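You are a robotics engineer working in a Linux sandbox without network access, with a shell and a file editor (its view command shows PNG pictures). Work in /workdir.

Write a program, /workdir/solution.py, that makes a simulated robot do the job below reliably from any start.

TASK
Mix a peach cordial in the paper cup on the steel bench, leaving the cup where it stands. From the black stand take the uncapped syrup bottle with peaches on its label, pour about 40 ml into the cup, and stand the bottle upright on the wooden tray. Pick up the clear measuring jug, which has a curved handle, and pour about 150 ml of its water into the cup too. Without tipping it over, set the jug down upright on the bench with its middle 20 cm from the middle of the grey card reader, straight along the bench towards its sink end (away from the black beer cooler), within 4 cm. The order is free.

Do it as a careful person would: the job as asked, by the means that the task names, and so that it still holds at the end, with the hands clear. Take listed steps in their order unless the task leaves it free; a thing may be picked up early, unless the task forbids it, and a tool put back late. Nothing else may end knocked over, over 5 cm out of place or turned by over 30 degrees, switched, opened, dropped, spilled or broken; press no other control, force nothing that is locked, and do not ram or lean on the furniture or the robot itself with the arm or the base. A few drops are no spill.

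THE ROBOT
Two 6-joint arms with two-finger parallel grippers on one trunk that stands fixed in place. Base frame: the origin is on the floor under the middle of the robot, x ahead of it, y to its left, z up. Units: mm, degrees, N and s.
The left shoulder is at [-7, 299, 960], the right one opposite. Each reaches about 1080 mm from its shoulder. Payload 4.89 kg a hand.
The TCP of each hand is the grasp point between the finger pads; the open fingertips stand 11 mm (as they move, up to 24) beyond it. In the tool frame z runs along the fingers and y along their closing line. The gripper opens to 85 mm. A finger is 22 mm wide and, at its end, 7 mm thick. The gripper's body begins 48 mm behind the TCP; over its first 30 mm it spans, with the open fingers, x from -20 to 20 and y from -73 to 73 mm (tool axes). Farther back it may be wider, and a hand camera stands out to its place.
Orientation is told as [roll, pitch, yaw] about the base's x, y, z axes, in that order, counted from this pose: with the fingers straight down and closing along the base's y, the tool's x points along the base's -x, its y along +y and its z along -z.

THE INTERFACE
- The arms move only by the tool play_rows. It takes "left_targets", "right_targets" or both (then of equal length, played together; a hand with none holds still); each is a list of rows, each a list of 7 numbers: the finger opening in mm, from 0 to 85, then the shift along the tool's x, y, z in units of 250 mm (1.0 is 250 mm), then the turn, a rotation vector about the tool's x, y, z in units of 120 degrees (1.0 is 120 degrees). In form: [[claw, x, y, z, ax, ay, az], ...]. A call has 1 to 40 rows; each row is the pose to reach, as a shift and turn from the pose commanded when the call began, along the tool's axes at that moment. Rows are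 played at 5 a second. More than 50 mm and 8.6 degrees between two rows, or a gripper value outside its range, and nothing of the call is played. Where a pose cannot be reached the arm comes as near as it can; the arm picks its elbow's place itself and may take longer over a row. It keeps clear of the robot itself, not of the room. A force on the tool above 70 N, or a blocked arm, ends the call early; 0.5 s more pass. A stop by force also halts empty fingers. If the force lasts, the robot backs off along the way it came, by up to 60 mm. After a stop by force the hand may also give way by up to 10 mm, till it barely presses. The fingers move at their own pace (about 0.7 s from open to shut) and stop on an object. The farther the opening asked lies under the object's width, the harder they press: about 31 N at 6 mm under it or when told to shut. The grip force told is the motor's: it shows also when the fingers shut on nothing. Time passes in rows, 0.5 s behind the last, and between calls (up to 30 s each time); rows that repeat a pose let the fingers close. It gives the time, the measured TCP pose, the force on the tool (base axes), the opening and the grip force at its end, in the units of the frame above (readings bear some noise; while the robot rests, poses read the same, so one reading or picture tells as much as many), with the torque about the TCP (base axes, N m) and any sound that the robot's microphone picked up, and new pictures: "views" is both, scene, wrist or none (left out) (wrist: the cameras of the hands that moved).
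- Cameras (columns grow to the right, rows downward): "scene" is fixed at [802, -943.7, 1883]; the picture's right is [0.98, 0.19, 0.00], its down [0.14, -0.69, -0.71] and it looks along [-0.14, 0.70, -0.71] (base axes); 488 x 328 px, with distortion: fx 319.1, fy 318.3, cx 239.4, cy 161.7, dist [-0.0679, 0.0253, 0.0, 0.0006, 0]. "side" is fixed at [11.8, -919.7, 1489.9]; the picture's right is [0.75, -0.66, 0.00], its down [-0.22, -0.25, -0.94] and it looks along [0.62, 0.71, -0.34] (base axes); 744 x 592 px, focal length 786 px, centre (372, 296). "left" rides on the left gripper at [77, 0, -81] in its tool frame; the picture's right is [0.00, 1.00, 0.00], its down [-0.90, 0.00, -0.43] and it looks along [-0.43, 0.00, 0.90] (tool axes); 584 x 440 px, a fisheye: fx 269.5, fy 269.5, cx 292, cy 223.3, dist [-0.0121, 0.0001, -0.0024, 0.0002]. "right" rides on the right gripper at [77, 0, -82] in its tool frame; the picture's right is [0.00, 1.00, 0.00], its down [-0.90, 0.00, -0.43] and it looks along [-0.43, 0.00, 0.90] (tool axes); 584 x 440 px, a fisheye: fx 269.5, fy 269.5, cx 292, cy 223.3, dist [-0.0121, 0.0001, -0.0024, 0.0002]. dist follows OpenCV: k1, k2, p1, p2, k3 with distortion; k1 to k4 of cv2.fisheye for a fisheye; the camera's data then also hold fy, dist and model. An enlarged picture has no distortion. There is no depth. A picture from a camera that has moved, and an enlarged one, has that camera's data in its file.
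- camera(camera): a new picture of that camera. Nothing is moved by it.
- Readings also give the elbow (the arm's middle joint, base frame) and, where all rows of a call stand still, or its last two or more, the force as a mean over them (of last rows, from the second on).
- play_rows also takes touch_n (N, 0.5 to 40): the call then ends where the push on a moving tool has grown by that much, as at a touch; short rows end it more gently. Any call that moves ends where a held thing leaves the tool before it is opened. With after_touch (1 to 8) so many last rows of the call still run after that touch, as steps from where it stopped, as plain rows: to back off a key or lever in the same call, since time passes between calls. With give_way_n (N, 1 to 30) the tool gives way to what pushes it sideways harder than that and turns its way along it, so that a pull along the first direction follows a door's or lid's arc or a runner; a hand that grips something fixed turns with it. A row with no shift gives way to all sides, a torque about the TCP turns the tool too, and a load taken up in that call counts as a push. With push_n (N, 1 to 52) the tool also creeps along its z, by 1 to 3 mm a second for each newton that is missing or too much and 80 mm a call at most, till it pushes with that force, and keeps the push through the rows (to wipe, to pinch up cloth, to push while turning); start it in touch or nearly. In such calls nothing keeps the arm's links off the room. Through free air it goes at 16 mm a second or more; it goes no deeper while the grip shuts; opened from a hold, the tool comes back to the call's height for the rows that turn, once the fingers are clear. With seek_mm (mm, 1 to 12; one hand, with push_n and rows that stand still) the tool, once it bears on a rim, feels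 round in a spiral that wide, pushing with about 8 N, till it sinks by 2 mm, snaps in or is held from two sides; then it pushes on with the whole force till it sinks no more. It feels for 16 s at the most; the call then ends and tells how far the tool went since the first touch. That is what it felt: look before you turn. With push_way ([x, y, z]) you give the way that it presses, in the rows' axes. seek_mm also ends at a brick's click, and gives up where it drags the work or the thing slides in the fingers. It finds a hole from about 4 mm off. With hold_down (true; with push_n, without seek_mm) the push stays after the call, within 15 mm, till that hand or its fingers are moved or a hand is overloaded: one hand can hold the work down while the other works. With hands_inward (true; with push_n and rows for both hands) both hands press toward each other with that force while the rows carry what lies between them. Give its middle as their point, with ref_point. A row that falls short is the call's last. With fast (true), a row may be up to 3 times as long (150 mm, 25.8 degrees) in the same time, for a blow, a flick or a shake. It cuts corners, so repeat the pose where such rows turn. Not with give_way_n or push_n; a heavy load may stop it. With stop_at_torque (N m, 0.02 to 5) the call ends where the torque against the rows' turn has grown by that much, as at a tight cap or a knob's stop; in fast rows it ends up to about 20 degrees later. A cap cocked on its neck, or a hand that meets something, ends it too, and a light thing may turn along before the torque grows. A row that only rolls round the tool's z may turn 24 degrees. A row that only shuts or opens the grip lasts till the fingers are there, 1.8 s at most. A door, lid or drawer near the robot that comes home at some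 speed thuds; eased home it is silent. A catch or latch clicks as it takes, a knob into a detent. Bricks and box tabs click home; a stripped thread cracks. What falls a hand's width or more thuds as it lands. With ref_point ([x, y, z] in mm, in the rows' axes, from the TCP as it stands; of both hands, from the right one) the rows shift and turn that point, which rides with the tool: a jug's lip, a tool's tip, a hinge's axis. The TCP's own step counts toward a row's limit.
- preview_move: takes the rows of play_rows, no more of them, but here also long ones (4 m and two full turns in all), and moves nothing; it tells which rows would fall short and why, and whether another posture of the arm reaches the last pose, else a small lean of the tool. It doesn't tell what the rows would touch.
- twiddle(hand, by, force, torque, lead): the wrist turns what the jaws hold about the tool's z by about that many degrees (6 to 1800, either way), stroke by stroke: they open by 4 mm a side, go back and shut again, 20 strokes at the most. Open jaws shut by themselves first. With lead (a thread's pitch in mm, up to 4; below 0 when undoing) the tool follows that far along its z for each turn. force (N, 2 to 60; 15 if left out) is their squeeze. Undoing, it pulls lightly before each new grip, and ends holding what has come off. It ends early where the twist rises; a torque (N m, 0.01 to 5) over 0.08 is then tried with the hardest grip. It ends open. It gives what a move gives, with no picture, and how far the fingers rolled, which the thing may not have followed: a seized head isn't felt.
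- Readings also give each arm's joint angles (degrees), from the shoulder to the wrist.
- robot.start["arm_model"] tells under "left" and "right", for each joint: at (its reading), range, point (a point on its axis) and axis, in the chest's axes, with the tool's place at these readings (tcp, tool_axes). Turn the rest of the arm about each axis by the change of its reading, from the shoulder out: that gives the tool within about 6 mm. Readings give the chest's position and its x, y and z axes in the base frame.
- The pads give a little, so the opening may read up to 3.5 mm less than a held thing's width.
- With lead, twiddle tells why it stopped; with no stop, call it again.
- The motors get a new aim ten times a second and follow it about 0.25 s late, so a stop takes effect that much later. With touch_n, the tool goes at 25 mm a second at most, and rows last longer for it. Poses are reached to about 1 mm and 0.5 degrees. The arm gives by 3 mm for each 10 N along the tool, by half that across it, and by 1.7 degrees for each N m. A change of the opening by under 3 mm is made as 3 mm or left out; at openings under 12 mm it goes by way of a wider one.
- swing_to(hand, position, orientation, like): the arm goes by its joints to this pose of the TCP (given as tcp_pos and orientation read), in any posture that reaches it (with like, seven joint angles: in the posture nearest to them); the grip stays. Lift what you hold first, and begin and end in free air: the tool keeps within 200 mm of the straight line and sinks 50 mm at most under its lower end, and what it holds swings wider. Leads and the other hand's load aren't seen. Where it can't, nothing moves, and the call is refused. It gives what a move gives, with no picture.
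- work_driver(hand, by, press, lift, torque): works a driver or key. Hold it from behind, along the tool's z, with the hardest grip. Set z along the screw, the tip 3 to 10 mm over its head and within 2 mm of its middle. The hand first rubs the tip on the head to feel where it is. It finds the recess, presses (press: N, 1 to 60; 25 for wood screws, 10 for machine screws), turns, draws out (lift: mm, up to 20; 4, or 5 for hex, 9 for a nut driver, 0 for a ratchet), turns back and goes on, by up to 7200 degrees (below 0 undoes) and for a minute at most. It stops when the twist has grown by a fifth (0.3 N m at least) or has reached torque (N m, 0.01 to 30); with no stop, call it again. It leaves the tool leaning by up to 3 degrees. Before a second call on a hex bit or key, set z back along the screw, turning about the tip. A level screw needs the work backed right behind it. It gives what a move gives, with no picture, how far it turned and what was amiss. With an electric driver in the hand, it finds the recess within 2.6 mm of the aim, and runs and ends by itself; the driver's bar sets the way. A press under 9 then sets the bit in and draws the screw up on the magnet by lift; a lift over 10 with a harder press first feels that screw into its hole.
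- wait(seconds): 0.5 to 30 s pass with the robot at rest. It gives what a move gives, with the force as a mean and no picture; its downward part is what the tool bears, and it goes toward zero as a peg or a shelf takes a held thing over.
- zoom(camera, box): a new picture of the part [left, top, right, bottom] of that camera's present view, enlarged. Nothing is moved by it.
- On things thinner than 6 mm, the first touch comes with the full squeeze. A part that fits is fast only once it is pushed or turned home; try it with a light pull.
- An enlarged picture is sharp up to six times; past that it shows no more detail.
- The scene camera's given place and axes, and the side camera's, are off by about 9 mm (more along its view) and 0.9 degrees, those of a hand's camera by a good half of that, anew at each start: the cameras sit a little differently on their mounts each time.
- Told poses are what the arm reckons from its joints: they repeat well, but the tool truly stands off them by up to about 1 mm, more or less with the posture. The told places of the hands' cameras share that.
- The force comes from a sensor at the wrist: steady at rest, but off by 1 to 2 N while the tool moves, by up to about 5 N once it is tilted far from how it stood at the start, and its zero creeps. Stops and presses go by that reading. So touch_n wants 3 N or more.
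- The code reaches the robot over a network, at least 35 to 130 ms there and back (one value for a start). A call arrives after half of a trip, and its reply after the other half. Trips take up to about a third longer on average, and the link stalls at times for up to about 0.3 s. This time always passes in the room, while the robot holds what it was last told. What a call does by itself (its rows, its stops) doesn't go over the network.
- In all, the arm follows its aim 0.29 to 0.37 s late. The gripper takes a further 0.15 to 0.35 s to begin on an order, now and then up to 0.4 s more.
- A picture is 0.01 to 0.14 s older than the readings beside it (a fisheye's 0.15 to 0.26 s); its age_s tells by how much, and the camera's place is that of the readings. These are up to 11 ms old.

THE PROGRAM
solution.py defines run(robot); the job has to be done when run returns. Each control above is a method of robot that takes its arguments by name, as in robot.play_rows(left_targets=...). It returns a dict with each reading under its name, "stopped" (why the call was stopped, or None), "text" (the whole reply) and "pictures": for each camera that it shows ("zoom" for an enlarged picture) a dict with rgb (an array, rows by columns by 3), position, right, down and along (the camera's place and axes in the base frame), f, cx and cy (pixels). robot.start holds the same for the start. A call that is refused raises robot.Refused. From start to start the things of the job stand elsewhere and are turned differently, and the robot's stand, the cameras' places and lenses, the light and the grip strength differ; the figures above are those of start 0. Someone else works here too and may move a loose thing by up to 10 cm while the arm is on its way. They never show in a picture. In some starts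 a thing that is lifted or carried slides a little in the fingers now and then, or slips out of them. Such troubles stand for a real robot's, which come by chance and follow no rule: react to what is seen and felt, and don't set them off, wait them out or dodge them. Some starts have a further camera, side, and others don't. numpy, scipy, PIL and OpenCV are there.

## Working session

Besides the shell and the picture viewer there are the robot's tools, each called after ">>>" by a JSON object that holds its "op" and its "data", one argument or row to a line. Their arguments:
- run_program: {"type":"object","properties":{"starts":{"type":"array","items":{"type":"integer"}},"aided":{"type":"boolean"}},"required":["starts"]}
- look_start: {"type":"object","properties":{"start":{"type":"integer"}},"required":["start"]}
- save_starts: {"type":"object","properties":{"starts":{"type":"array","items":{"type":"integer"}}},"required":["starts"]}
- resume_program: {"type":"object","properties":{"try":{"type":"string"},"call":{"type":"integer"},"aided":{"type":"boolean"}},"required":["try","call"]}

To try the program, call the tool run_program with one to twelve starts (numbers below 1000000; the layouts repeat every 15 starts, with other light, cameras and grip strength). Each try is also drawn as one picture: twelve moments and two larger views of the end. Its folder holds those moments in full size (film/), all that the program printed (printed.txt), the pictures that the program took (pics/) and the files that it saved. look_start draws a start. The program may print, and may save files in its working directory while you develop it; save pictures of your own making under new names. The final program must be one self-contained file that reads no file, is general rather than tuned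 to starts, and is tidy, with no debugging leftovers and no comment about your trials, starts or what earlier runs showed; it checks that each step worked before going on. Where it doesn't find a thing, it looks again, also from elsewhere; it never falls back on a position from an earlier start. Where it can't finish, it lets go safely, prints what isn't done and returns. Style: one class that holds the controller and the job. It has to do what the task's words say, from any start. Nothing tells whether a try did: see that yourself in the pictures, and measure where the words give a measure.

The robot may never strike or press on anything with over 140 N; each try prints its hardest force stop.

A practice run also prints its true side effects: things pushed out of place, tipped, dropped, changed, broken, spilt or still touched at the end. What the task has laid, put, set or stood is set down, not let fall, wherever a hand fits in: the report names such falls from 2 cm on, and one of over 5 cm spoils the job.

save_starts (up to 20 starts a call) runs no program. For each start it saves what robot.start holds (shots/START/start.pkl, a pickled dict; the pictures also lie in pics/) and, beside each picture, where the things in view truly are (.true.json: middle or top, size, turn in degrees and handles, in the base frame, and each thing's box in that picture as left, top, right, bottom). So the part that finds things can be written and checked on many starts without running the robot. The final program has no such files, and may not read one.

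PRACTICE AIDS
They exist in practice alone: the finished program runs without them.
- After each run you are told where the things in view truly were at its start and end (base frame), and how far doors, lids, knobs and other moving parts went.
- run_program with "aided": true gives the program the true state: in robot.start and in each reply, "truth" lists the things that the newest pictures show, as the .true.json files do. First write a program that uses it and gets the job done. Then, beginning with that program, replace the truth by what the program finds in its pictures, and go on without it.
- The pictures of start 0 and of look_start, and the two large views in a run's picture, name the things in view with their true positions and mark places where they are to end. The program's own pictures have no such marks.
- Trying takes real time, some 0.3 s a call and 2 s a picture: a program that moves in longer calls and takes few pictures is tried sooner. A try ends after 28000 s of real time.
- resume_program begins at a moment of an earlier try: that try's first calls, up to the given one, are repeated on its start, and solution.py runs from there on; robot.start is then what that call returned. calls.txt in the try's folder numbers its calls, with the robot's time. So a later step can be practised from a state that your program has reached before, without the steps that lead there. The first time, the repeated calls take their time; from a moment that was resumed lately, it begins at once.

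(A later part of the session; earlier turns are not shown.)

```bash
cd /workdir && cat src/b_view.py src/b_find.py
```

```text
# ---- Pictures

def make_lens(picture):
    axes = np.column_stack([picture["right"], picture["down"], picture["along"]]).astype(float)
    return SimpleNamespace(pose=(np.array(picture["position"], float), axes),
                           focal=np.array([picture["f"], picture.get("fy", picture["f"])], float),
                           centre=np.array([picture["cx"], picture["cy"]], float) - 0.5,
                           size=np.array(picture["rgb"].shape[1::-1]),
                           fisheye=picture["dist"] if picture.get("model") == "fisheye" else None)


def make_view(hand, picture, centres, radii):
    """A picture of a hand's camera with its geometry, and a mask of where the given spheres leave it clear."""
    view = make_lens(picture)
    view.hand, view.rgb = hand, np.ascontiguousarray(picture["rgb"])
    columns, rows = view.size.tolist()
    rays = own_rays(view, np.stack(np.meshgrid(np.arange(0, columns, 4), np.arange(0, rows, 4)), -1) + 1.5)
    centres = (centres - view.pose[0]) @ view.pose[1]
    hidden = (rays @ centres.T > np.sqrt(np.maximum(rowdot(centres, centres) - radii ** 2, 0))).any(axis=-1)
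    hidden |= rays[..., 2] < math.cos(math.radians(60))
    view.clear = cv2.resize(np.uint8(~hidden), (columns, rows), interpolation=cv2.INTER_NEAREST)
    view.clear[[0, 1, -2, -1]] = view.clear[:, [0, 1, -2, -1]] = 0
    logs = np.log(np.float32(view.rgb) + 12)
    view.light = logs.mean(axis=2)
    view.tint = cv2.GaussianBlur(logs[..., :2] - logs[..., 1:], (0, 0), 0.7)
    return view


def nudged(pose, change):
    """The pose after a shift and a turn (a rotation vector) in its own axes."""
    return compose(pose, (change[:3], Rotation.from_rotvec(change[3:], degrees=True).as_matrix()))


def correct_view(view, error, cast):
    """Takes the error of the camera's mount and its colour cast out of a view."""
    view.pose = compose(nudged(view.mount, error), compose(invert(view.mount), view.pose))
    view.tint = view.tint - np.float32(cast)


def lens_bend(view, angle):
    return 1 + sum(k * angle ** (2 * i + 2) for i, k in enumerate(view.fisheye))


def own_rays(view, at):
    flat = (at - view.centre) / view.focal
    if view.fisheye is None:
        return unit(np.concatenate([flat, np.ones_like(flat[..., :1])], -1))
    seen = angle = np.linalg.norm(flat, axis=-1, keepdims=True) + 1e-9
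    for _ in range(5):
        angle = seen / lens_bend(view, angle)
    return np.concatenate([flat / seen * np.sin(angle), np.cos(angle)], -1)


def pixels(view, points):
    own = (points - view.pose[0]) @ view.pose[1]
    if view.fisheye is None:
        return own[..., :2] / np.maximum(own[..., 2:], 1e-3) * view.focal + view.centre
    aside = np.linalg.norm(own[..., :2], axis=-1, keepdims=True) + 1e-9
    angle = np.minimum(np.arctan2(aside, own[..., 2:]), 1.5)
    return own[..., :2] / aside * angle * lens_bend(view, angle) * view.focal + view.centre


def sample(view, image, points):
    """The image's values at a two-dimensional array of points; NaN where these are out of sight."""
    at = np.clip(pixels(view, points), -1e4, 1e4).astype(np.float32)
    values = cv2.remap(np.float32(image), at, None, cv2.INTER_LINEAR)
    values[cv2.remap(view.clear, at, None, cv2.INTER_NEAREST) == 0] = np.nan
    return values


def in_parts(rate, places, size=10000):
    """The rating of each of very many places."""
    return np.concatenate([rate(part) for part in np.array_split(places, 1 + len(places) // size)])


def level_grid(box, z, step):
    """Points on the level z within the box (x0, x1, y0, y1)."""
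    x, y = np.meshgrid(np.arange(box[0], box[1], step), np.arange(box[2], box[3], step), indexing="ij")
    return np.stack([x, y, np.full(x.shape, z)], -1).astype(float)


def box_around(place, reach):
    return place[0] - reach, place[0] + reach, place[1] - reach, place[1] + reach


def mean_of_seen(values, axis=0, least=0.0):
    """The mean without the NaNs, pulled towards zero where fewer than least values are there."""
    seen = np.isfinite(values).sum(axis=axis)
    return np.nansum(values, axis=axis) / np.maximum(seen, max(least, 1e-9))


def mosaic(views, images, grid):
    """What the views agree on at the points of the grid."""
    with warnings.catch_warnings():
        warnings.simplefilter("ignore")
        return np.nanmedian([sample(view, image, grid) for view, image in zip(views, images)], axis=0)


def moved(image, by):
    """The image as read that many cells further on."""
    matrix = np.float32([[1, 0, by[1]], [0, 1, by[0]]])
    return cv2.warpAffine(image, matrix, image.shape[1::-1], flags=cv2.INTER_LINEAR | cv2.WARP_INVERSE_MAP,
                          borderValue=math.nan)


def peak(scores):
    return np.unravel_index(np.argmax(np.nan_to_num(scores, nan=-1e9)), scores.shape)


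def mount_errors(views):
    """How each hand's camera sits off its told pose, from marks that several views share."""
    sift = cv2.SIFT_create(1500, contrastThreshold=0.015)
    marks = []
    for view in views:
        points, looks = sift.detectAndCompute(cv2.cvtColor(view.rgb, cv2.COLOR_RGB2GRAY),
                                              cv2.erode(view.clear, np.ones((9, 9), np.uint8)))
        marks.append((own_rays(view, np.array([point.pt for point in points]) - 0.25), looks))
    pairs = []
    for a, b in itertools.combinations(range(len(views)), 2):
        matches = cv2.BFMatcher().knnMatch(marks[a][1], marks[b][1], k=2)
        good = np.array([(m.queryIdx, m.trainIdx) for m, second in matches if m.distance < 0.75 * second.distance])
        if len(good) and np.linalg.norm(views[a].pose[0] - views[b].pose[0]) > 40:
            pairs.append((a, b, marks[a][0][good[:, 0]], marks[b][0][good[:, 1]]))

    def misses(errors):
        """For each pair of rays, the angles by which they miss each other and the bench top."""
        poses = [nudged(view.pose, errors[:6] if view.hand == "left" else errors[6:]) for view in views]
        angles, heights = [], []
        for a, b, from_a, from_b in pairs:
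            p, q, between = from_a @ poses[a][1].T, from_b @ poses[b][1].T, poses[b][0] - poses[a][0]
            across = np.cross(p, q)
            angles.append(across @ between / np.sqrt(np.sum(np.cross(between, p) ** 2 + np.cross(between, q) ** 2, 1)))
            far = rowdot(np.cross(between, q), across) / rowdot(across, across)
            heights.append((poses[a][0][2] + far * p[:, 2] - BENCH_TOP) / np.abs(far) * np.linalg.norm(across, axis=1))
        return np.degrees(np.concatenate(angles)), np.degrees(np.concatenate(heights))

    def residuals(errors):
        angles, heights = misses(errors)
        return np.r_[softened(np.r_[angles[near], heights[on_bench] / 1.5] / scale), errors / spread]

    errors, spread = np.zeros(12), np.tile([3.5, 3.5, 3.5, 0.4, 0.4, 0.4], 2)
    for scale in (0.8, 0.3, 0.15, 0.1):
        angles, heights = misses(errors)
        near = np.abs(angles) < 4 * scale
        on_bench = near & (np.abs(heights) < 2 * scale) & (scale < 0.2)
        errors = least_squares(residuals, errors, x_scale=spread, max_nfev=25).x
    return {"left": errors[:6], "right": errors[6:]}


def softened(residuals):
    """Residuals that give wild ones little say in a least squares fit."""
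    return np.sign(residuals) * np.sqrt(np.log1p(residuals ** 2))


# ---- Finding things. Each finder gives a pose and a score from 0 to 1 for how well the pictures bear it out.

def find_bench(views):
    """The room's frame, from the bench's front edge and the edge at its cooler end."""
    step = 3.0
    grid = level_grid((0, 1400, -900, 750), BENCH_TOP, step)
    light = mosaic(views, [view.light for view in views], grid).astype(np.float32)
    rises = [np.tanh((moved(light, way) - moved(light, -way)) / 0.12) for way in (np.array([1, 0]), np.array([0, -1]))]
    best = (None, -1.0)
    for yaw in np.arange(-12, 12.1, 0.5):
        matrix = cv2.getRotationMatrix2D((300, 140), -yaw, 1)
        front, end = (cv2.warpAffine(np.nan_to_num(rise), matrix, rise.shape[::-1]) for rise in rises)
        front = cv2.blur(front, (270, 1), anchor=(269, 0), borderType=cv2.BORDER_CONSTANT)
        end = cv2.blur(end, (1, 200), anchor=(0, 0), borderType=cv2.BORDER_CONSTANT)
        scores = (front + end) / 2
        scores[:78] = scores[230:] = scores[:, :270] = 0
        row, column = peak(scores)
        if scores[row, column] > best[1]:
            at = cv2.invertAffineTransform(matrix) @ [column, row, 1]
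            corner = grid[0, 0] * [1, 1, 0] + step * np.array([at[1], at[0], 0])
            best = (corner, turn(UP, yaw)), scores[row, column]
    return best


def dark_line(inside, on, outside):
    return np.minimum(inside, outside) - on


def bright_rim(inside, on, outside):
    return np.abs(inside - outside)


def find_ring(views, box, z, radius):
    """The middle of the circle on the level z along which the views best show a dark line."""
    step, pad = 2.0, math.ceil(radius / 2) + 3
    grid = level_grid(np.array(box) + np.array([-1, 1, -1, 1]) * pad * step, z, step)
    rows, columns = np.array(grid.shape[:2]) - 2 * pad
    total, count = np.zeros((rows, columns)), np.zeros((rows, columns))
    for view in views:
        blur = max(0.5, 0.8 * view.focal[0] / (view.pose[0][2] - z))
        light = sample(view, cv2.GaussianBlur(view.light, (0, 0), blur), grid)
        for angle in range(0, 360, 10):
            cells = [np.rint(pad + (radius + out) / step * heading(angle)[:2]).astype(int) for out in (-4, 0, 4)]
            votes = np.tanh(dark_line(*(light[i:i + rows, j:j + columns] for i, j in cells)) / 0.12)
            total += np.nan_to_num(np.maximum(votes, -0.2))
            count += np.isfinite(votes)
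    scores = total / np.maximum(count, 30 if len(views) < 3 else 90)
    row, column = peak(scores)
    return grid[row + pad, column + pad]


def fit_outline(views, pose, outline, spread, contrast, reaches):
    """Moves the pose, about as far as spread allows, till its outline (points, outward ways) lies on the pictures'."""
    points, ways = outline
    free = np.flatnonzero(spread)
    change = np.zeros(6)

    def residuals(values):
        change[free] = values
        place, axes = nudged(pose, change)
        misses = [rowdot(pixels(view, place + points[keep] @ axes.T) - found, normals)
                  for view, keep, found, normals in sightings]
        return np.r_[softened(np.concatenate(misses) / max(reach / 3, 0.5)), values / np.array(spread)[free]]

    for reach in reaches:
        place, axes = nudged(pose, change)
        sightings = [trace(view, place + points @ axes.T, ways @ axes.T, axes[:, 2], contrast, reach) for view in views]
        if sum(keep.sum() for _, keep, _, _ in sightings) < 10:
            return pose, 0.0
        fit = least_squares(residuals, change[free], x_scale=np.array(spread)[free])
        residuals(fit.x)
    return nudged(pose, change), np.sum(np.abs(fit.fun[:-len(free)]) < 1.1) / len(points) / len(views)


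def trace(view, points, ways, up, contrast, reach):
    """Where the view shows a line or edge near the points: which of them, the pixels (in mm) and the normals."""
    at = pixels(view, points)
    along = unit(pixels(view, points + 0.1 * np.cross(up, ways)) - at)
    normals = along[:, ::-1] * [1, -1]
    per_mm = view.focal[0] / np.linalg.norm(points - view.pose[0], axis=1, keepdims=True)
    offsets = np.arange(-reach, reach + 0.01, 0.1)
    light = np.where(view.clear, cv2.GaussianBlur(view.light, (0, 0), 0.8), np.nan).astype(np.float32)
    width = np.maximum(1.0, 2.0 / per_mm) * (2.2 if contrast is dark_line else 0.6)
    strips = [cv2.remap(light, np.float32(at[:, None] + ((offsets + side * width) * per_mm)[..., None] * normals[:, None]),
                        None, cv2.INTER_LINEAR, borderValue=math.nan) for side in (-1, 0, 1)]
    strength = np.nan_to_num(contrast(*strips))
    keep = strength.max(axis=1) > 0.04
    found = at + offsets[strength.argmax(axis=1), None] * per_mm * normals
    return view, keep, found[keep], (normals / per_mm)[keep]


def jug_rim():
    angles = np.r_[np.arange(-40, 40, 2.5), np.arange(40, 320, 4)]
    radii = JUG_RIM + 12 * np.exp(-(angles / 17) ** 2)
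    points = np.array([-radius * heading(angle) + (JUG_HEIGHT - 1) * UP for angle, radius in zip(angles, radii)])
    return points, unit(np.cross(np.roll(points, -1, 0) - np.roll(points, 1, 0), UP))


def fit_cup(view, pose, reaches):
    """Moves the cup's pose to where the view shows the far side and the flanks of its rim."""
    middle = pose[0] + (CUP_HEIGHT - CUP_ROLL) * UP
    ways = np.array([heading(bearing(middle - view.pose[0]) + angle) for angle in range(-117, 118, 3)])
    sights = unit(middle + CUP_RADIUS * ways - view.pose[0])
    outward = unit(np.cross(sights, np.cross(ways, UP)))
    outward *= np.sign(rowdot(outward, ways))[:, None]
    points = (CUP_RADIUS - CUP_ROLL) * ways + CUP_ROLL * outward + (CUP_HEIGHT - CUP_ROLL) * UP
    return fit_outline([view], standing(pose[0]), (points, ways), [5, 5, 0, 0, 0, 0], bright_rim, reaches)


def cup_scores(view, places):
    """How much it looks as if a white cup with two brown bands stood at each of the places."""
    front = unit((view.pose[0] - places) * [1, 1, 0])
    aside = np.cross(UP, front)

    def brown(z, angles=(-65, -35, 0, 35, 65)):
        ways = np.array([heading(angle) for angle in angles]) * (30 + 13 * z / CUP_HEIGHT)
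        points = places[:, None] + ways[:, :1] * front[:, None] + ways[:, 1:2] * aside[:, None] + z * UP
        return sample(view, view.tint.sum(axis=2), points)

    white = np.maximum(np.abs(brown(57)), np.abs(brown(102)))
    bands = np.tanh((np.minimum(np.minimum(brown(34), brown(81)), 0.6) - white) / 0.25).mean(axis=1)
    return bands - np.tanh(np.abs(brown(104, (120, 180, 240))) / 0.6).mean(axis=1) / 2


def find_cup(views, box):
    places = level_grid(box, BENCH_TOP, 5.0).reshape(-1, 3)
    for step in (1.5, None):
        scores = np.array([in_parts(lambda part: cup_scores(view, part), places) for view in views])
        scores = mean_of_seen(np.maximum(scores, 0), least=min(2, len(views)))
        place = places[scores.argmax()]
        places = step and level_grid(box_around(place, 8), BENCH_TOP, step).reshape(-1, 3)
    pose, score = max((fit_cup(view, standing(place), (7, 4, 2)) for view in views), key=lambda found: found[1])
    return pose, score * (scores.max() > 0.08)


def cup_bore(z):
    return CUP_FLOOR_BORE + (CUP_TOP_BORE - CUP_FLOOR_BORE) * (z - CUP_FLOOR) / (CUP_HEIGHT - CUP_FLOOR)


def cup_volume(level):
    a, b = cup_bore(CUP_FLOOR), cup_bore(level)
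    return math.pi / 3000 * (level - CUP_FLOOR) * (a * a + a * b + b * b)


def far_wall(view, image, cup):
    """The image on the cup's far inner wall, by direction and by height; NaN where the near rim hides it."""
    ways = np.array([heading(bearing(cup[0] - view.pose[0]) + angle) for angle in range(-60, 61, 2)])
    points = ways[:, None] * cup_bore(WALL_HEIGHTS)[:, None] + WALL_HEIGHTS[:, None] * UP
    eye = view.pose[0] - cup[0]
    at_rim = points + (eye - points) * (CUP_HEIGHT - points[..., 2:]) / (eye[2] - points[..., 2:])
    values = sample(view, image, cup[0] + points)
    values[(np.hypot(at_rim[..., 0], at_rim[..., 1]) > CUP_TOP_BORE - 3) & (rowdot(at_rim, ways[30]) < 0)] = np.nan
    return values


def cup_level(view, cup, lowest, edge):
    """The height at which the drink meets the cup's wall, and how clear that edge is."""
    wall = far_wall(view, cv2.GaussianBlur(view.light, (0, 0), 1.0), cup)
    rise = (np.roll(wall, -5, axis=1) - np.roll(wall, 5, axis=1))[:, 5:-5]
    heights = WALL_HEIGHTS[5:-5]
    shown = ndimage.gaussian_filter1d(mean_of_seen(np.tanh(rise / edge), least=15), 3) * (heights > lowest)
    near = np.abs(heights - heights[shown.argmax()]) < 3
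    edges = np.nan_to_num(rise[:, near])
    edges = edges[edges.max(axis=1) > 0.5 * np.percentile(edges.max(axis=1), 75)]
    if not len(edges):
        return CUP_FLOOR, 0.0
    levels = np.sort(heights[near][edges.argmax(axis=1)])
    return levels[len(levels) // 4:len(levels) - len(levels) // 4].mean(), shown.max()


def fit_jug(views, pose):
    return fit_outline(views, pose, jug_rim(), [5, 5, 0, 0, 0, 4], dark_line, (5, 3, 2))


def find_jug(views, box):
    middle = find_ring(views, box, BENCH_TOP + JUG_HEIGHT - 1, JUG_RIM)
    points, ways = jug_rim()
    spout = np.hypot(points[:, 0], points[:, 1]) > JUG_RIM + 3
    yaws = np.arange(0, 360, 2)
    strips = [np.array([(points + out * ways)[spout] @ turn(UP, yaw).T for yaw in yaws]) + standing(middle)[0]
              for out in (-3.5, 0, 3.5)]
    votes = [np.tanh(dark_line(*(sample(view, view.light, strip) for strip in strips)) / 0.12) for view in views]
    shown = ndimage.uniform_filter1d(mean_of_seen(np.hstack(votes), 1, spout.sum()), 3, mode="wrap")
    pose, score = fit_jug(views, standing(middle, yaws[shown.argmax()]))
    return pose, score * (shown.max() > 0.04)


def find_reader(views, box):
    """The card reader, by its red and green keys and its dark display."""
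    step = 2.0
    grid = level_grid(np.array(box) + [-130, 130, -130, 130], BENCH_TOP + 26, step)
    tint = mosaic(views, [view.tint for view in views], grid).astype(np.float32)
    red, green = (np.tanh(cv2.blur(sign * tint[..., 0], (3, 3)) / size) for sign, size in ((1, 0.5), (-1, 0.2)))
    light = mosaic(views, [view.light for view in views], grid + 14 * UP).astype(np.float32)
    frame = [((x, side * 27), (x, side * 36)) for x in (-14, 3, 19) for side in (-1, 1)]
    frame += [((19, y), (30, y)) for y in (-20, 0, 20)]
    best = (None, 0.0)
    for yaw in range(0, 360, 2):
        def at(image, x, y):
            return moved(image, turn(UP, yaw) @ [x, y, 0] / step)
        keys = np.nan_to_num([at(red, -74, 16), at(green, -74, -16)])
        if keys.min(axis=0).max() > 0.2:
            display = np.mean([np.tanh((at(light, *outside) - at(light, *inside)) / 0.6) for inside, outside in frame], 0)
            scores = np.nan_to_num(keys.sum(axis=0) + display) / 3 * (keys.min(axis=0) > 0.2)
            best = max(best, (standing(grid[peak(scores)], yaw), scores.max()), key=lambda found: found[1])
    return best


def find_tray(views, box):
    """The tray, as the box whose outline covers the wood colour in all views."""
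    wood = [np.float32((view.tint[..., 0] > 0.1) & (view.tint[..., 1] > 0.3)) for view in views]
    grid = level_grid(np.array(box) + [-200, 200, -200, 200], BENCH_TOP + 30, 4.0)
    found = np.uint8(mean_of_seen(np.array([sample(view, image, grid) for view, image in zip(views, wood)])) > 0.65)
    found = cv2.morphologyEx(cv2.morphologyEx(found, cv2.MORPH_CLOSE, np.ones((5, 5))), cv2.MORPH_OPEN, np.ones((15, 15)))
    _, labels, stats, _ = cv2.connectedComponentsWithStats(found)
    if len(stats) < 2:
        return None, 0.0
    middle = grid[labels == 1 + stats[1:, cv2.CC_STAT_AREA].argmax()].mean(axis=0)
    x, y = TRAY_HALF
    corners = np.array([(a * x, b * y, z) for a in np.linspace(-1, 1, 5) for b in (-1, 1) for z in (0, 50)]
                       + [(a * x, b * y / 2, 75) for a in (-1, 1) for b in (-1, 1)])
    weights = [np.where(view.clear, 2 * image - 1, 0) for view, image in zip(views, wood)]

    def cover(values):
        place, axes = standing(values[:2], values[2])
        total = area = 0
        for view, weight in zip(views, weights):
            hull = cv2.convexHull(np.int32(np.clip(pixels(view, place + corners @ axes.T), -3e3, 3e3) * 8))
            inside = cv2.fillConvexPoly(np.zeros_like(view.clear), hull, 1, shift=3) * view.clear
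            total, area = total + weight[inside > 0].sum(), area + np.count_nonzero(inside)
        return total, total / max(area, 1)

    start = np.array(max(([*middle[:2], yaw] for yaw in range(0, 180, 15)), key=lambda values: cover(values)[0]))
    fit = minimize(lambda values: -cover(values)[0], start, method="Nelder-Mead",
                   options={"initial_simplex": start + np.vstack([np.zeros(3), np.diag([-30, 30, 8])]),
                            "xatol": 1, "fatol": 1e9})
    return standing(fit.x[:2], fit.x[2]), cover(fit.x)[1]


def find_peaches(views, box):
    """The bottle whose label has a spot with the colour of peaches."""
    grid = level_grid(box, BENCH_TOP + 68, 3.0)
    colours = [sample(view, np.clip(((view.tint - [0.32, 0.08]) / [0.15, 0.12]).min(axis=2), 0, 1), grid) for view in views]
    scores = cv2.GaussianBlur(mean_of_seen(np.array(colours), least=min(2, len(views))), (0, 0), 3)
    spot = grid[peak(scores)]
    away = unit((spot - np.mean([view.pose[0] for view in views], axis=0)) * [1, 1, 0])
    return standing(spot + BOTTLE_RADIUS * away), scores.max()


def neck_scores(view, places, axis):
    """How much it looks as if a bottle along the axis had its neck's gold stripe around each of the places."""
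    front = view.pose[0] - places
    front = unit(front - np.outer(front @ axis, axis))
    aside = np.cross(axis, front)
    gold = np.minimum(view.tint[..., 0] * 2, view.tint[..., 1])

    def read(image, marks):
        marks = np.array([(NECK_RADIUS * math.sqrt(max(1 - (y / NECK_RADIUS) ** 2, 0)), y, z) for y, z in marks])
        return sample(view, image, places[:, None] + marks[:, :1] * front[:, None] + marks[:, 1:2] * aside[:, None]
                      + marks[:, 2:] * axis)

    across = (-12.5, -10, -5, 0, 5, 10, 12.5)
    stripe, over, band = ([(y, z) for y in across] for z in (0, 4.5, -6.5))
    beside = read(gold, [(-16.5, 0), (16.5, 0)])
    coloured = np.tanh((read(gold, stripe) - (read(gold, over) + read(gold, band)) / 2) / 0.3).mean(axis=1)
    lighter = np.tanh((read(view.light, stripe) - read(view.light, band)) / 0.5).mean(axis=1)
    ends = np.tanh((read(gold, stripe)[:, [0, -1]] - beside) / 0.3).mean(axis=1)
    return np.nan_to_num(0.5 * coloured + 0.3 * lighter + 0.2 * ends)


def find_bottle(view, feet, axes):
    """Of the places for a bottle's foot, the one for which the view shows its neck; the middle ones are likelier."""
    middle = feet.mean(axis=0)
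    farthest = rowdot(feet - middle, feet - middle).max()
    for _ in range(2):
        scores = in_parts(lambda part: neck_scores(view, part, axes[:, 2]), feet + STRIPE_HEIGHT * axes[:, 2])
        best = np.argmax(scores - 0.15 * rowdot(feet - middle, feet - middle) / farthest)
        foot = feet[best]
        feet = level_grid(box_around(foot, 5), foot[2], 0.4).reshape(-1, 3)
    return (foot, axes), scores[best]
```

```bash
cd /workdir && cat src/c_motion.py src/d_look.py
```

```text
class Cordial:
    """The controller and the job. A step that can't go on raises RuntimeError and is tried afresh."""

    def __init__(self, robot):
        self.robot = robot
        self.random = np.random.default_rng(1)
        self.state = dict(robot.start)
        self.aim = {hand: self.pose(hand) for hand in OTHER}
        self.opening = {hand: 85.0 for hand in OTHER}
        self.lenses = {hand: make_lens(robot.start["pictures"][hand]) for hand in OTHER}
        self.corrections = {}
        self.room = NEAREST_ROOM
        self.furniture = dict(FURNITURE)
        self.things = {}
        self.reaching = {}
        self.held = {}
        self.weight = 0.0
        self.pouring = None
        self.level = CUP_FLOOR
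        self.syrup = 0.0

    # ---- Readings and plain moves

    def note(self, reply):
        self.state.update(reply)
        return reply

    def pose(self, hand):
        angles = Rotation.from_euler("xyz", self.state[hand + "_orientation"], degrees=True)
        return np.array(self.state[hand + "_tcp_pos"], float), angles.as_matrix() @ FINGERS_DOWN

    def joints(self, hand):
        return np.array(self.state[hand + "_joint angles"], float)[[0, 1, 3, 4, 5, 6]]

    def wrist(self, hand):
        return 1 if self.joints(hand)[4] > 0 else -1

    def width(self, hand):
        return self.state[hand + "_grip_width"]

    def rest(self, seconds):
        self.note(self.robot.wait(seconds=seconds))

    def bearing_force(self, hand):
        """The downward force on the resting tool."""
        self.rest(1.0)
        return -self.state[hand + "_mean force"][2]

    def load_pose(self, hand):
        return compose(self.pose(hand), self.held[hand].in_tool)

    def has_hold(self, hand):
        least, most = self.held[hand].widths
        return least < self.width(hand) < most

    def play(self, hand, poses, opening=None, fine=False, **options):
        """Plays the poses and returns why the arm stopped early, if it did.

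        Fine moves count from the last commanded pose, so that small steps add up exactly.
        """
        if opening is not None:
            self.opening[hand] = float(opening)
        for first in range(0, len(poses), 40):
            part = poses[first:first + 40]
            origin = invert(self.aim[hand] if fine else self.pose(hand))
            steps = [compose(origin, pose) for pose in part]
            rows = [[self.opening[hand], *(p / 250).tolist(),
                     *(Rotation.from_matrix(r).as_rotvec(degrees=True) / 120).tolist()] for p, r in steps]
            reply = self.note(self.robot.play_rows(**{hand + "_targets": rows}, **options))
            self.aim[hand] = self.pose(hand) if reply["stopped"] else part[-1]
            if reply["stopped"]:
                return reply["stopped"]
        return None

    def follow(self, hand, poses, opening=None, **options):
        """Plays the poses and checks that the hand got there with what it holds."""
        stopped = self.play(hand, poses, opening, **options)
        if stopped:
            raise RuntimeError(f"the {hand} arm {stopped}")
        if hand in self.held and not self.has_hold(hand):
            raise RuntimeError(f"the {hand} hand has lost its hold")
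        if np.linalg.norm(self.pose(hand)[0] - poses[-1][0]) > 10:
            raise RuntimeError(f"the {hand} arm fell short")

    def set_fingers(self, hand, opening):
        self.play(hand, [self.aim[hand]] * 5, opening, fine=True)

    # ---- Free ways

    def body(self, hand, joints=None):
        """The spheres of an arm with its load, as it stands or at each of the given joint angles."""
        in_tool = np.vstack([finger_spheres(self.width(hand)), load_spheres(self.held.get(hand))])
        centres, radii = arm_spheres(hand, self.joints(hand) if joints is None else joints, in_tool)
        return centres.reshape(-1, 3), np.tile(radii, len(centres))

    def in_room(self, points):
        return (points - self.room[0]) @ self.room[1]

    def room_gaps(self, centres, radii, touching=(), wariness=1.0):
        """The gaps from spheres to all that stands above the bench top; those to loose things divided by wariness."""
        boxes = [box for box in self.furniture.values() if box[5] > BENCH_TOP]
        gaps = box_distance(self.in_room(centres), boxes) - radii
        for name, pose in self.things.items():
            if name not in touching:
                gaps = np.minimum(gaps, (thing_distance(name, pose, centres) - radii) / wariness)
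        return gaps

    def clearances(self, hand, joints, grip=None, opening=None, other="as it stands", **how):
        """For each row of joint angles, the least gap between the arm or what it grips and anything else."""
        joints = np.atleast_2d(joints)
        result = np.full(len(joints), -math.inf)
        within = ~np.isnan(joints[:, 0])
        if not within.any():
            return result
        if opening is None:
            opening = grip.widths[1] if grip else max(self.width(hand), self.opening[hand])
        load = load_spheres(grip)
        centres, radii = arm_spheres(hand, joints[within], np.vstack([finger_spheres(opening), load]))
        own, links = len(radii) - len(load), len(LINK_SPHERES)
        tops = [box for box in self.furniture.values() if box[5] <= BENCH_TOP]
        gaps = [self.room_gaps(centres, radii, **how).min(axis=1),
                (box_distance(self.in_room(centres[:, :own]), tops) - radii[:own]).min(axis=1),
                (box_distance(centres, TRUNK) - radii).min(axis=1),
                gaps_between(centres[:, links:], radii[links:], centres[:, :13], radii[:13]) + 15]
        other = self.body(OTHER[hand]) if isinstance(other, str) else other
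        if other is not None:
            gaps.append(gaps_between(centres, radii, other[0][None], other[1]) - 10)
        result[within] = np.min(gaps, axis=0)
        return result

    def path_clearance(self, hand, poses, wrist, **how):
        joints = inverse_path(hand, poses, wrist)
        return -math.inf if np.isnan(joints).any() else self.clearances(hand, joints, **how).min()

    def route(self, hand, goal, margin, **how):
        """Poses that take the empty hand to the goal's joint angles clear of everything, or None."""
        ends, wrist = np.array([self.joints(hand), goal]), self.wrist(hand)
        at_ends = self.clearances(hand, ends, **how)

        def leg(a, b):
            path = joint_line(hand, a, b)
            poses = list(zip(*forward(hand, path)[:2]))
            need = (at_ends - 3 + 0.6 * np.abs(path[:, None] - ends).max(axis=2)).min(axis=1)
            free = self.clearances(hand, inverse_path(hand, poses, wrist), **how) >= np.minimum(need, margin)
            return poses if free.all() else None

        direct = leg(*ends)
        if direct:
            return direct
        backed_off = [(tcp + up * UP - back * axes[:, 2], axes) for tcp, axes in zip(*forward(hand, ends)[:2])
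                      for up, back in ((90, 0), (60, 70), (0, 90), (180, 50), (260, 0))]
        others = ends[0] + (ends[1] - ends[0]) * self.random.uniform(0, 1, (400, 6))
        others += self.random.normal(0, 22, others.shape)
        vias = inverse(hand, backed_off + list(zip(*forward(hand, others)[:2])), wrist)
        gaps = self.clearances(hand, vias, **how)
        nodes, gaps = np.vstack([ends, vias[gaps >= margin]]), np.r_[margin, margin, gaps[gaps >= margin]]
        scaled = nodes * [1.5, 1.5, 1.2, 1, 0.8, 0.5]
        return cheapest_chain(cdist(scaled, scaled) + 10, np.minimum(gaps, 80) / 2, lambda a, b: leg(nodes[a], nodes[b]))

    def travel(self, hand, pose, wrist=1, opening=None):
        """Takes the empty hand to the pose, with its wrist bent the given way."""
        goal = inverse(hand, [pose], wrist)[0]
        if self.clearances(hand, goal, opening=opening)[0] < 5:
            raise RuntimeError(f"the {hand} hand has no room where it should go")
        if wrist != self.wrist(hand):
            self.turn_wrist_over(hand)
        self.travel_to_joints(hand, goal, opening)

    def travel_to_joints(self, hand, goal, opening=None):
        """Keeps well away from the loose things where there is room, since someone may have moved them."""
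        widest = max(self.width(hand), opening or 0)
        for margin, wariness in ((35, 3.0), (30, 2.0), (25, 1.3), (15, 1.0), (15, 1.0)):
            path = self.route(hand, goal, margin, wariness=wariness, opening=widest)
            if path:
                return self.follow(hand, path, opening)
        raise RuntimeError(f"there is no free way for the {hand} arm")

    def park(self, hand):
        if np.linalg.norm(self.pose(hand)[0] - PARKING[hand][0]) > 20:
            self.travel(hand, PARKING[hand], opening=85)

    def turn_wrist_over(self, hand):
        """Swings the fifth joint through zero, in the free air over the arm's own side."""
        sides = {1: np.array([-62.0, -28, 104, 150, 25, -80]), -1: np.array([-62.0, -28, 104, 10, -25, 60])}
        wrist = self.wrist(hand)
        self.travel_to_joints(hand, sides[wrist])
        goal = sides[-wrist]
        tcp, axes, _ = forward(hand, goal)
        angles = Rotation.from_matrix(axes[0] @ FINGERS_DOWN).as_euler("xyz", degrees=True)
        self.note(self.robot.swing_to(hand=hand, position=tcp[0].tolist(), orientation=angles.tolist(),
                                      like=np.insert(goal, 2, 0.0).tolist()))
        self.aim[hand] = self.pose(hand)
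        if self.wrist(hand) == wrist:
            raise RuntimeError(f"the {hand} wrist didn't turn over")

    def carry_path(self, grip, start, goal, margin, **how):
        """Tool poses that carry a thing upright from one pose to another, as low and direct as can be, or None."""
        spin = Rotation.from_matrix(goal[1] @ start[1].T).as_rotvec(degrees=True)[2]
        arm, axes = tool_for(grip, (np.zeros(3), turn(UP, -spin) @ goal[1]))

        def poses(states):
            turns = Rotation.from_rotvec(np.outer(states[:, 3], UP), degrees=True).as_matrix()
            return list(zip(states[:, :3] + turns @ arm, turns @ axes))

        def spare(states, joints):
            need = at_ends - 2 + 0.3 * np.maximum(cdist(states, ends) - 40, 0)
            return self.clearances(grip.hand, joints, grip, **how) - np.minimum(need.min(axis=1), margin)

        def leg(a, b):
            count = math.ceil(max(np.linalg.norm((b - a)[:3]) / 16, abs(b[3] - a[3]) / 4, 1))
            states = np.linspace(a, b, count + 1)
            path = poses(states)
            joints = inverse_path(grip.hand, path, grip.wrist)
            return path[1:] if not np.isnan(joints).any() and spare(states, joints).min() >= 0 else None

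        for whole_spin in (spin, spin - math.copysign(360, spin))[:1 + (abs(spin) > 90)]:
            ends = np.array([[*start[0], 0], [*goal[0], whole_spin]])
            at_ends = self.clearances(grip.hand, inverse(grip.hand, poses(ends), grip.wrist), grip, **how)
            if at_ends.min() < 0:
                return None
            vias, low = np.zeros((0, 4)), ends[:, 2].min()
            for rise in (0, 30, 60, 90, 120, 155):
                others = ends[0] + (ends[1] - ends[0]) * self.random.uniform(0, 1, (700, 2))[:, [0, 0, 0, 1]]
                others += self.random.normal(0, [130, 130, 0, 25], others.shape)
                nearby = [end + [*(far * heading(way)), 0] for end in ends
                          for way in range(0, 360, 30 if rise else 10) for far in (way / 12 if rise else 70, 110)]
                level = np.vstack([nearby, others])
                level[:, 2] = low + rise
                vias = np.vstack([level, vias[self.random.uniform(0, 1, len(vias)) < 0.6]])
                spares = in_parts(lambda part: spare(part, inverse(grip.hand, poses(part), grip.wrist)), vias, 300)
                vias, strides = vias[spares >= 0], 15 + np.r_[10, 10, np.minimum(spares[spares >= 0], 70)]
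                nodes = np.vstack([ends, vias])
                scaled, height = nodes * [1, 1, 1, 2], (nodes[:, None, 2] + nodes[:, 2]) / 2 - low
                path = cheapest_chain(cdist(scaled, scaled) * (1 + height / 80) + 15, strides,
                                      lambda a, b: leg(nodes[a], nodes[b]))
                if path:
                    return line(tool_for(grip, start), poses(ends)[0], 10, 3) + path
        return None

    # ---- Looking

    def look(self, hand, target=None, size=None):
        """A view from the resting hand; enlarged to size mm around the target, if there is one."""
        tool, lens = self.pose(hand), self.lenses[hand]
        lens.pose = compose(tool, (CAMERA_PLACE, CAMERA_AXES))
        half = max(lens.focal[0] * size / np.linalg.norm(target - lens.pose[0]) + 5, 37) if size else math.inf
        if half < 150:
            x, y = np.clip(pixels(lens, target), half, lens.size - half)
            box = [int(edge) for edge in (x - half, y - half, x + half, y + half)]
            picture = self.note(self.robot.zoom(camera=hand, box=box))["pictures"]["zoom"]
        else:
            picture = self.note(self.robot.camera(camera=hand))["pictures"][hand]
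        other = OTHER[hand]
        centres, radii = arm_spheres(other, self.joints(other), finger_spheres(self.width(other)))
        knuckles = [(12, side * (self.width(hand) / 4 + 14), -50, 21) for side in (-1, 1)]
        own = np.vstack([finger_spheres(self.width(hand)), knuckles, HAND_SPHERES[:1]])
        view = make_view(hand, picture, np.vstack([tool[0] + own[:, :3] @ tool[1].T, centres[0]]),
                         np.r_[own[:, 3] + 1, radii])
        view.mount = lens.pose
        if self.corrections:
            correct_view(view, *self.corrections[hand])
        return view

    def mark(self, name):
        return self.things[name][0] + SIGHTS[name].height * UP

    def floor(self, places):
        """The height of the bench top or the tray's floor at the places."""
        if "tray" not in self.things:
            return BENCH_TOP
        middle, axes = self.things["tray"]
        return BENCH_TOP + TRAY_FLOOR * (np.abs((places - middle) @ axes)[..., :2] < TRAY_HALF).all(axis=-1)

    def find(self, name, views, box):
        """Looks for a thing within the box, notes where it is and tells whether it was found."""
        if name == "bottle":
            feet = level_grid(box, BENCH_TOP, 2.0).reshape(-1, 3)
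            feet[:, 2] = self.floor(feet)
            others = [box for title, box in self.furniture.items() if title.endswith(" bottles")]
            if others:
                feet = feet[box_distance(self.in_room(feet + 50 * UP), others) > 15]
            found = find_bottle(views[0], feet, np.eye(3))
        else:
            found = {"cup": find_cup, "jug": find_jug, "reader": find_reader, "tray": find_tray}[name](views, box)
        return self.accept(name, *found)

    def accept(self, name, pose, score):
        if score < SIGHTS[name].score:
            return False
        self.things[name] = pose
        if name == "bottle" and box_distance(self.in_room(pose[0] + UP), [FURNITURE["bottles"]]) < 0:
            self.furniture.pop("bottles", None)
            self.furniture.update(other_bottles(self.in_room(pose[0])))
        return True

    def survey(self):
        """Looks over the bench with both hands and finds the room and the things."""
        views = []
        for hand in OTHER:
            for spot in SURVEY[hand]:
                change = self.random.uniform(-1, 1, 5) * [40, 60, 30, 20, 10] * bool(self.corrections)
                pose = looking_down(*(spot + change))
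                if self.clearances(hand, inverse(hand, [pose], 1))[0] > 20:
                    self.travel(hand, pose)
                    self.rest(0.5)
                    views.append(self.look(hand))
            self.park(hand)
        if not self.corrections:
            errors = mount_errors(views)
            for hand in OTHER:
                tints = np.vstack([view.tint[view.clear > 0] for view in views if view.hand == hand])
                self.corrections[hand] = errors[hand], np.median(tints, axis=0)
            for view in views:
                correct_view(view, *self.corrections[view.hand])
        room, score = find_bench(views)
        if score < 0.5:
            raise RuntimeError("the bench isn't found")
        self.room = room
        x, y = room[0][:2]
        for name in ("cup", "jug", "reader", "tray"):
            self.find(name, views, (x + 30, x + 660, y - 950, y - 30))
        self.accept("bottle", *find_peaches([view for view in views if view.hand == "left"],
                                            (x + 200, x + 700, y - 60, y + 260)))
        missing = set(SIGHTS) - set(self.things)
        if missing:
            raise RuntimeError("not found: " + ", ".join(sorted(missing)))

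    def viewpoint(self, hand, name, wrist, near):
        """A free pose with a clear view of a thing, as near as can be to the given joint angles."""
        target, count = self.mark(name), 900
        sides, slants = self.random.uniform(0, 360, count), self.random.uniform(*SIGHTS[name].slants, count)
        distances = self.random.uniform(280, 650, count) + 0.4 * SIGHTS[name].size
        eyes = np.array([target + far * (turn(heading(side), slant) @ UP)
                         for side, slant, far in zip(sides, slants, distances)])
        poses = [camera_pose(eye, target, self.random.uniform(0, 360)) for eye in eyes]
        joints = inverse(hand, poses, wrist)
        gaps = self.clearances(hand, joints, wariness=2.0)
        sights = target + (eyes - target)[:, None] * np.linspace(0.2, 1, 14)[:, None]
        centres, radii = self.body(OTHER[hand])
        seen = np.minimum(self.room_gaps(sights, 0, touching=(name,)).min(axis=1),
                          gaps_between(sights, np.zeros(14), centres[None], radii))
        merits = (2 * np.minimum(gaps, 45) + np.minimum(seen, 60) - 0.25 * distances
                  - 0.3 * np.linalg.norm(np.nan_to_num(joints) - near, axis=1))
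        merits[(gaps < 18) | (seen < 5)] = -math.inf
        if merits.max() == -math.inf:
            raise RuntimeError(f"the {hand} hand has no view of the {name}")
        return poses[merits.argmax()]

    def inspect(self, hand, name, wrist=None, near=None):
        """Takes a close look at where a thing was, and seeks it around there if it is gone."""
        wrist = wrist or self.wrist(hand)
        for _ in range(3):
            self.travel(hand, self.viewpoint(hand, name, wrist, self.joints(hand) if near is None else near), wrist)
            self.rest(0.5)
            for reach in (15, 140, 15):
                view = self.look(hand, self.mark(name), SIGHTS[name].size + reach)
                found = self.find(name, [view], box_around(self.things[name][0], reach))
                if found and reach == 15:
                    return
                if not found and reach > 15:
                    break
            near = self.joints(hand) + self.random.normal(0, 40, 6)
        raise RuntimeError(f"the {name} isn't found")

    def confirm(self, hand, name):
        """Checks from where the hand is that a thing is still in its place, and refines that place."""
        self.rest(0.5)
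        view, pose = self.look(hand, self.mark(name), SIGHTS[name].size + 10), self.things[name]
        if name == "bottle":
            found = self.find(name, [view], box_around(pose[0], 10))
        else:
            found = self.accept(name, *(fit_jug([view], pose) if name == "jug" else fit_cup(view, pose, (8, 4, 2))))
        if not found:
            raise RuntimeError(f"the {name} isn't where it was")
```

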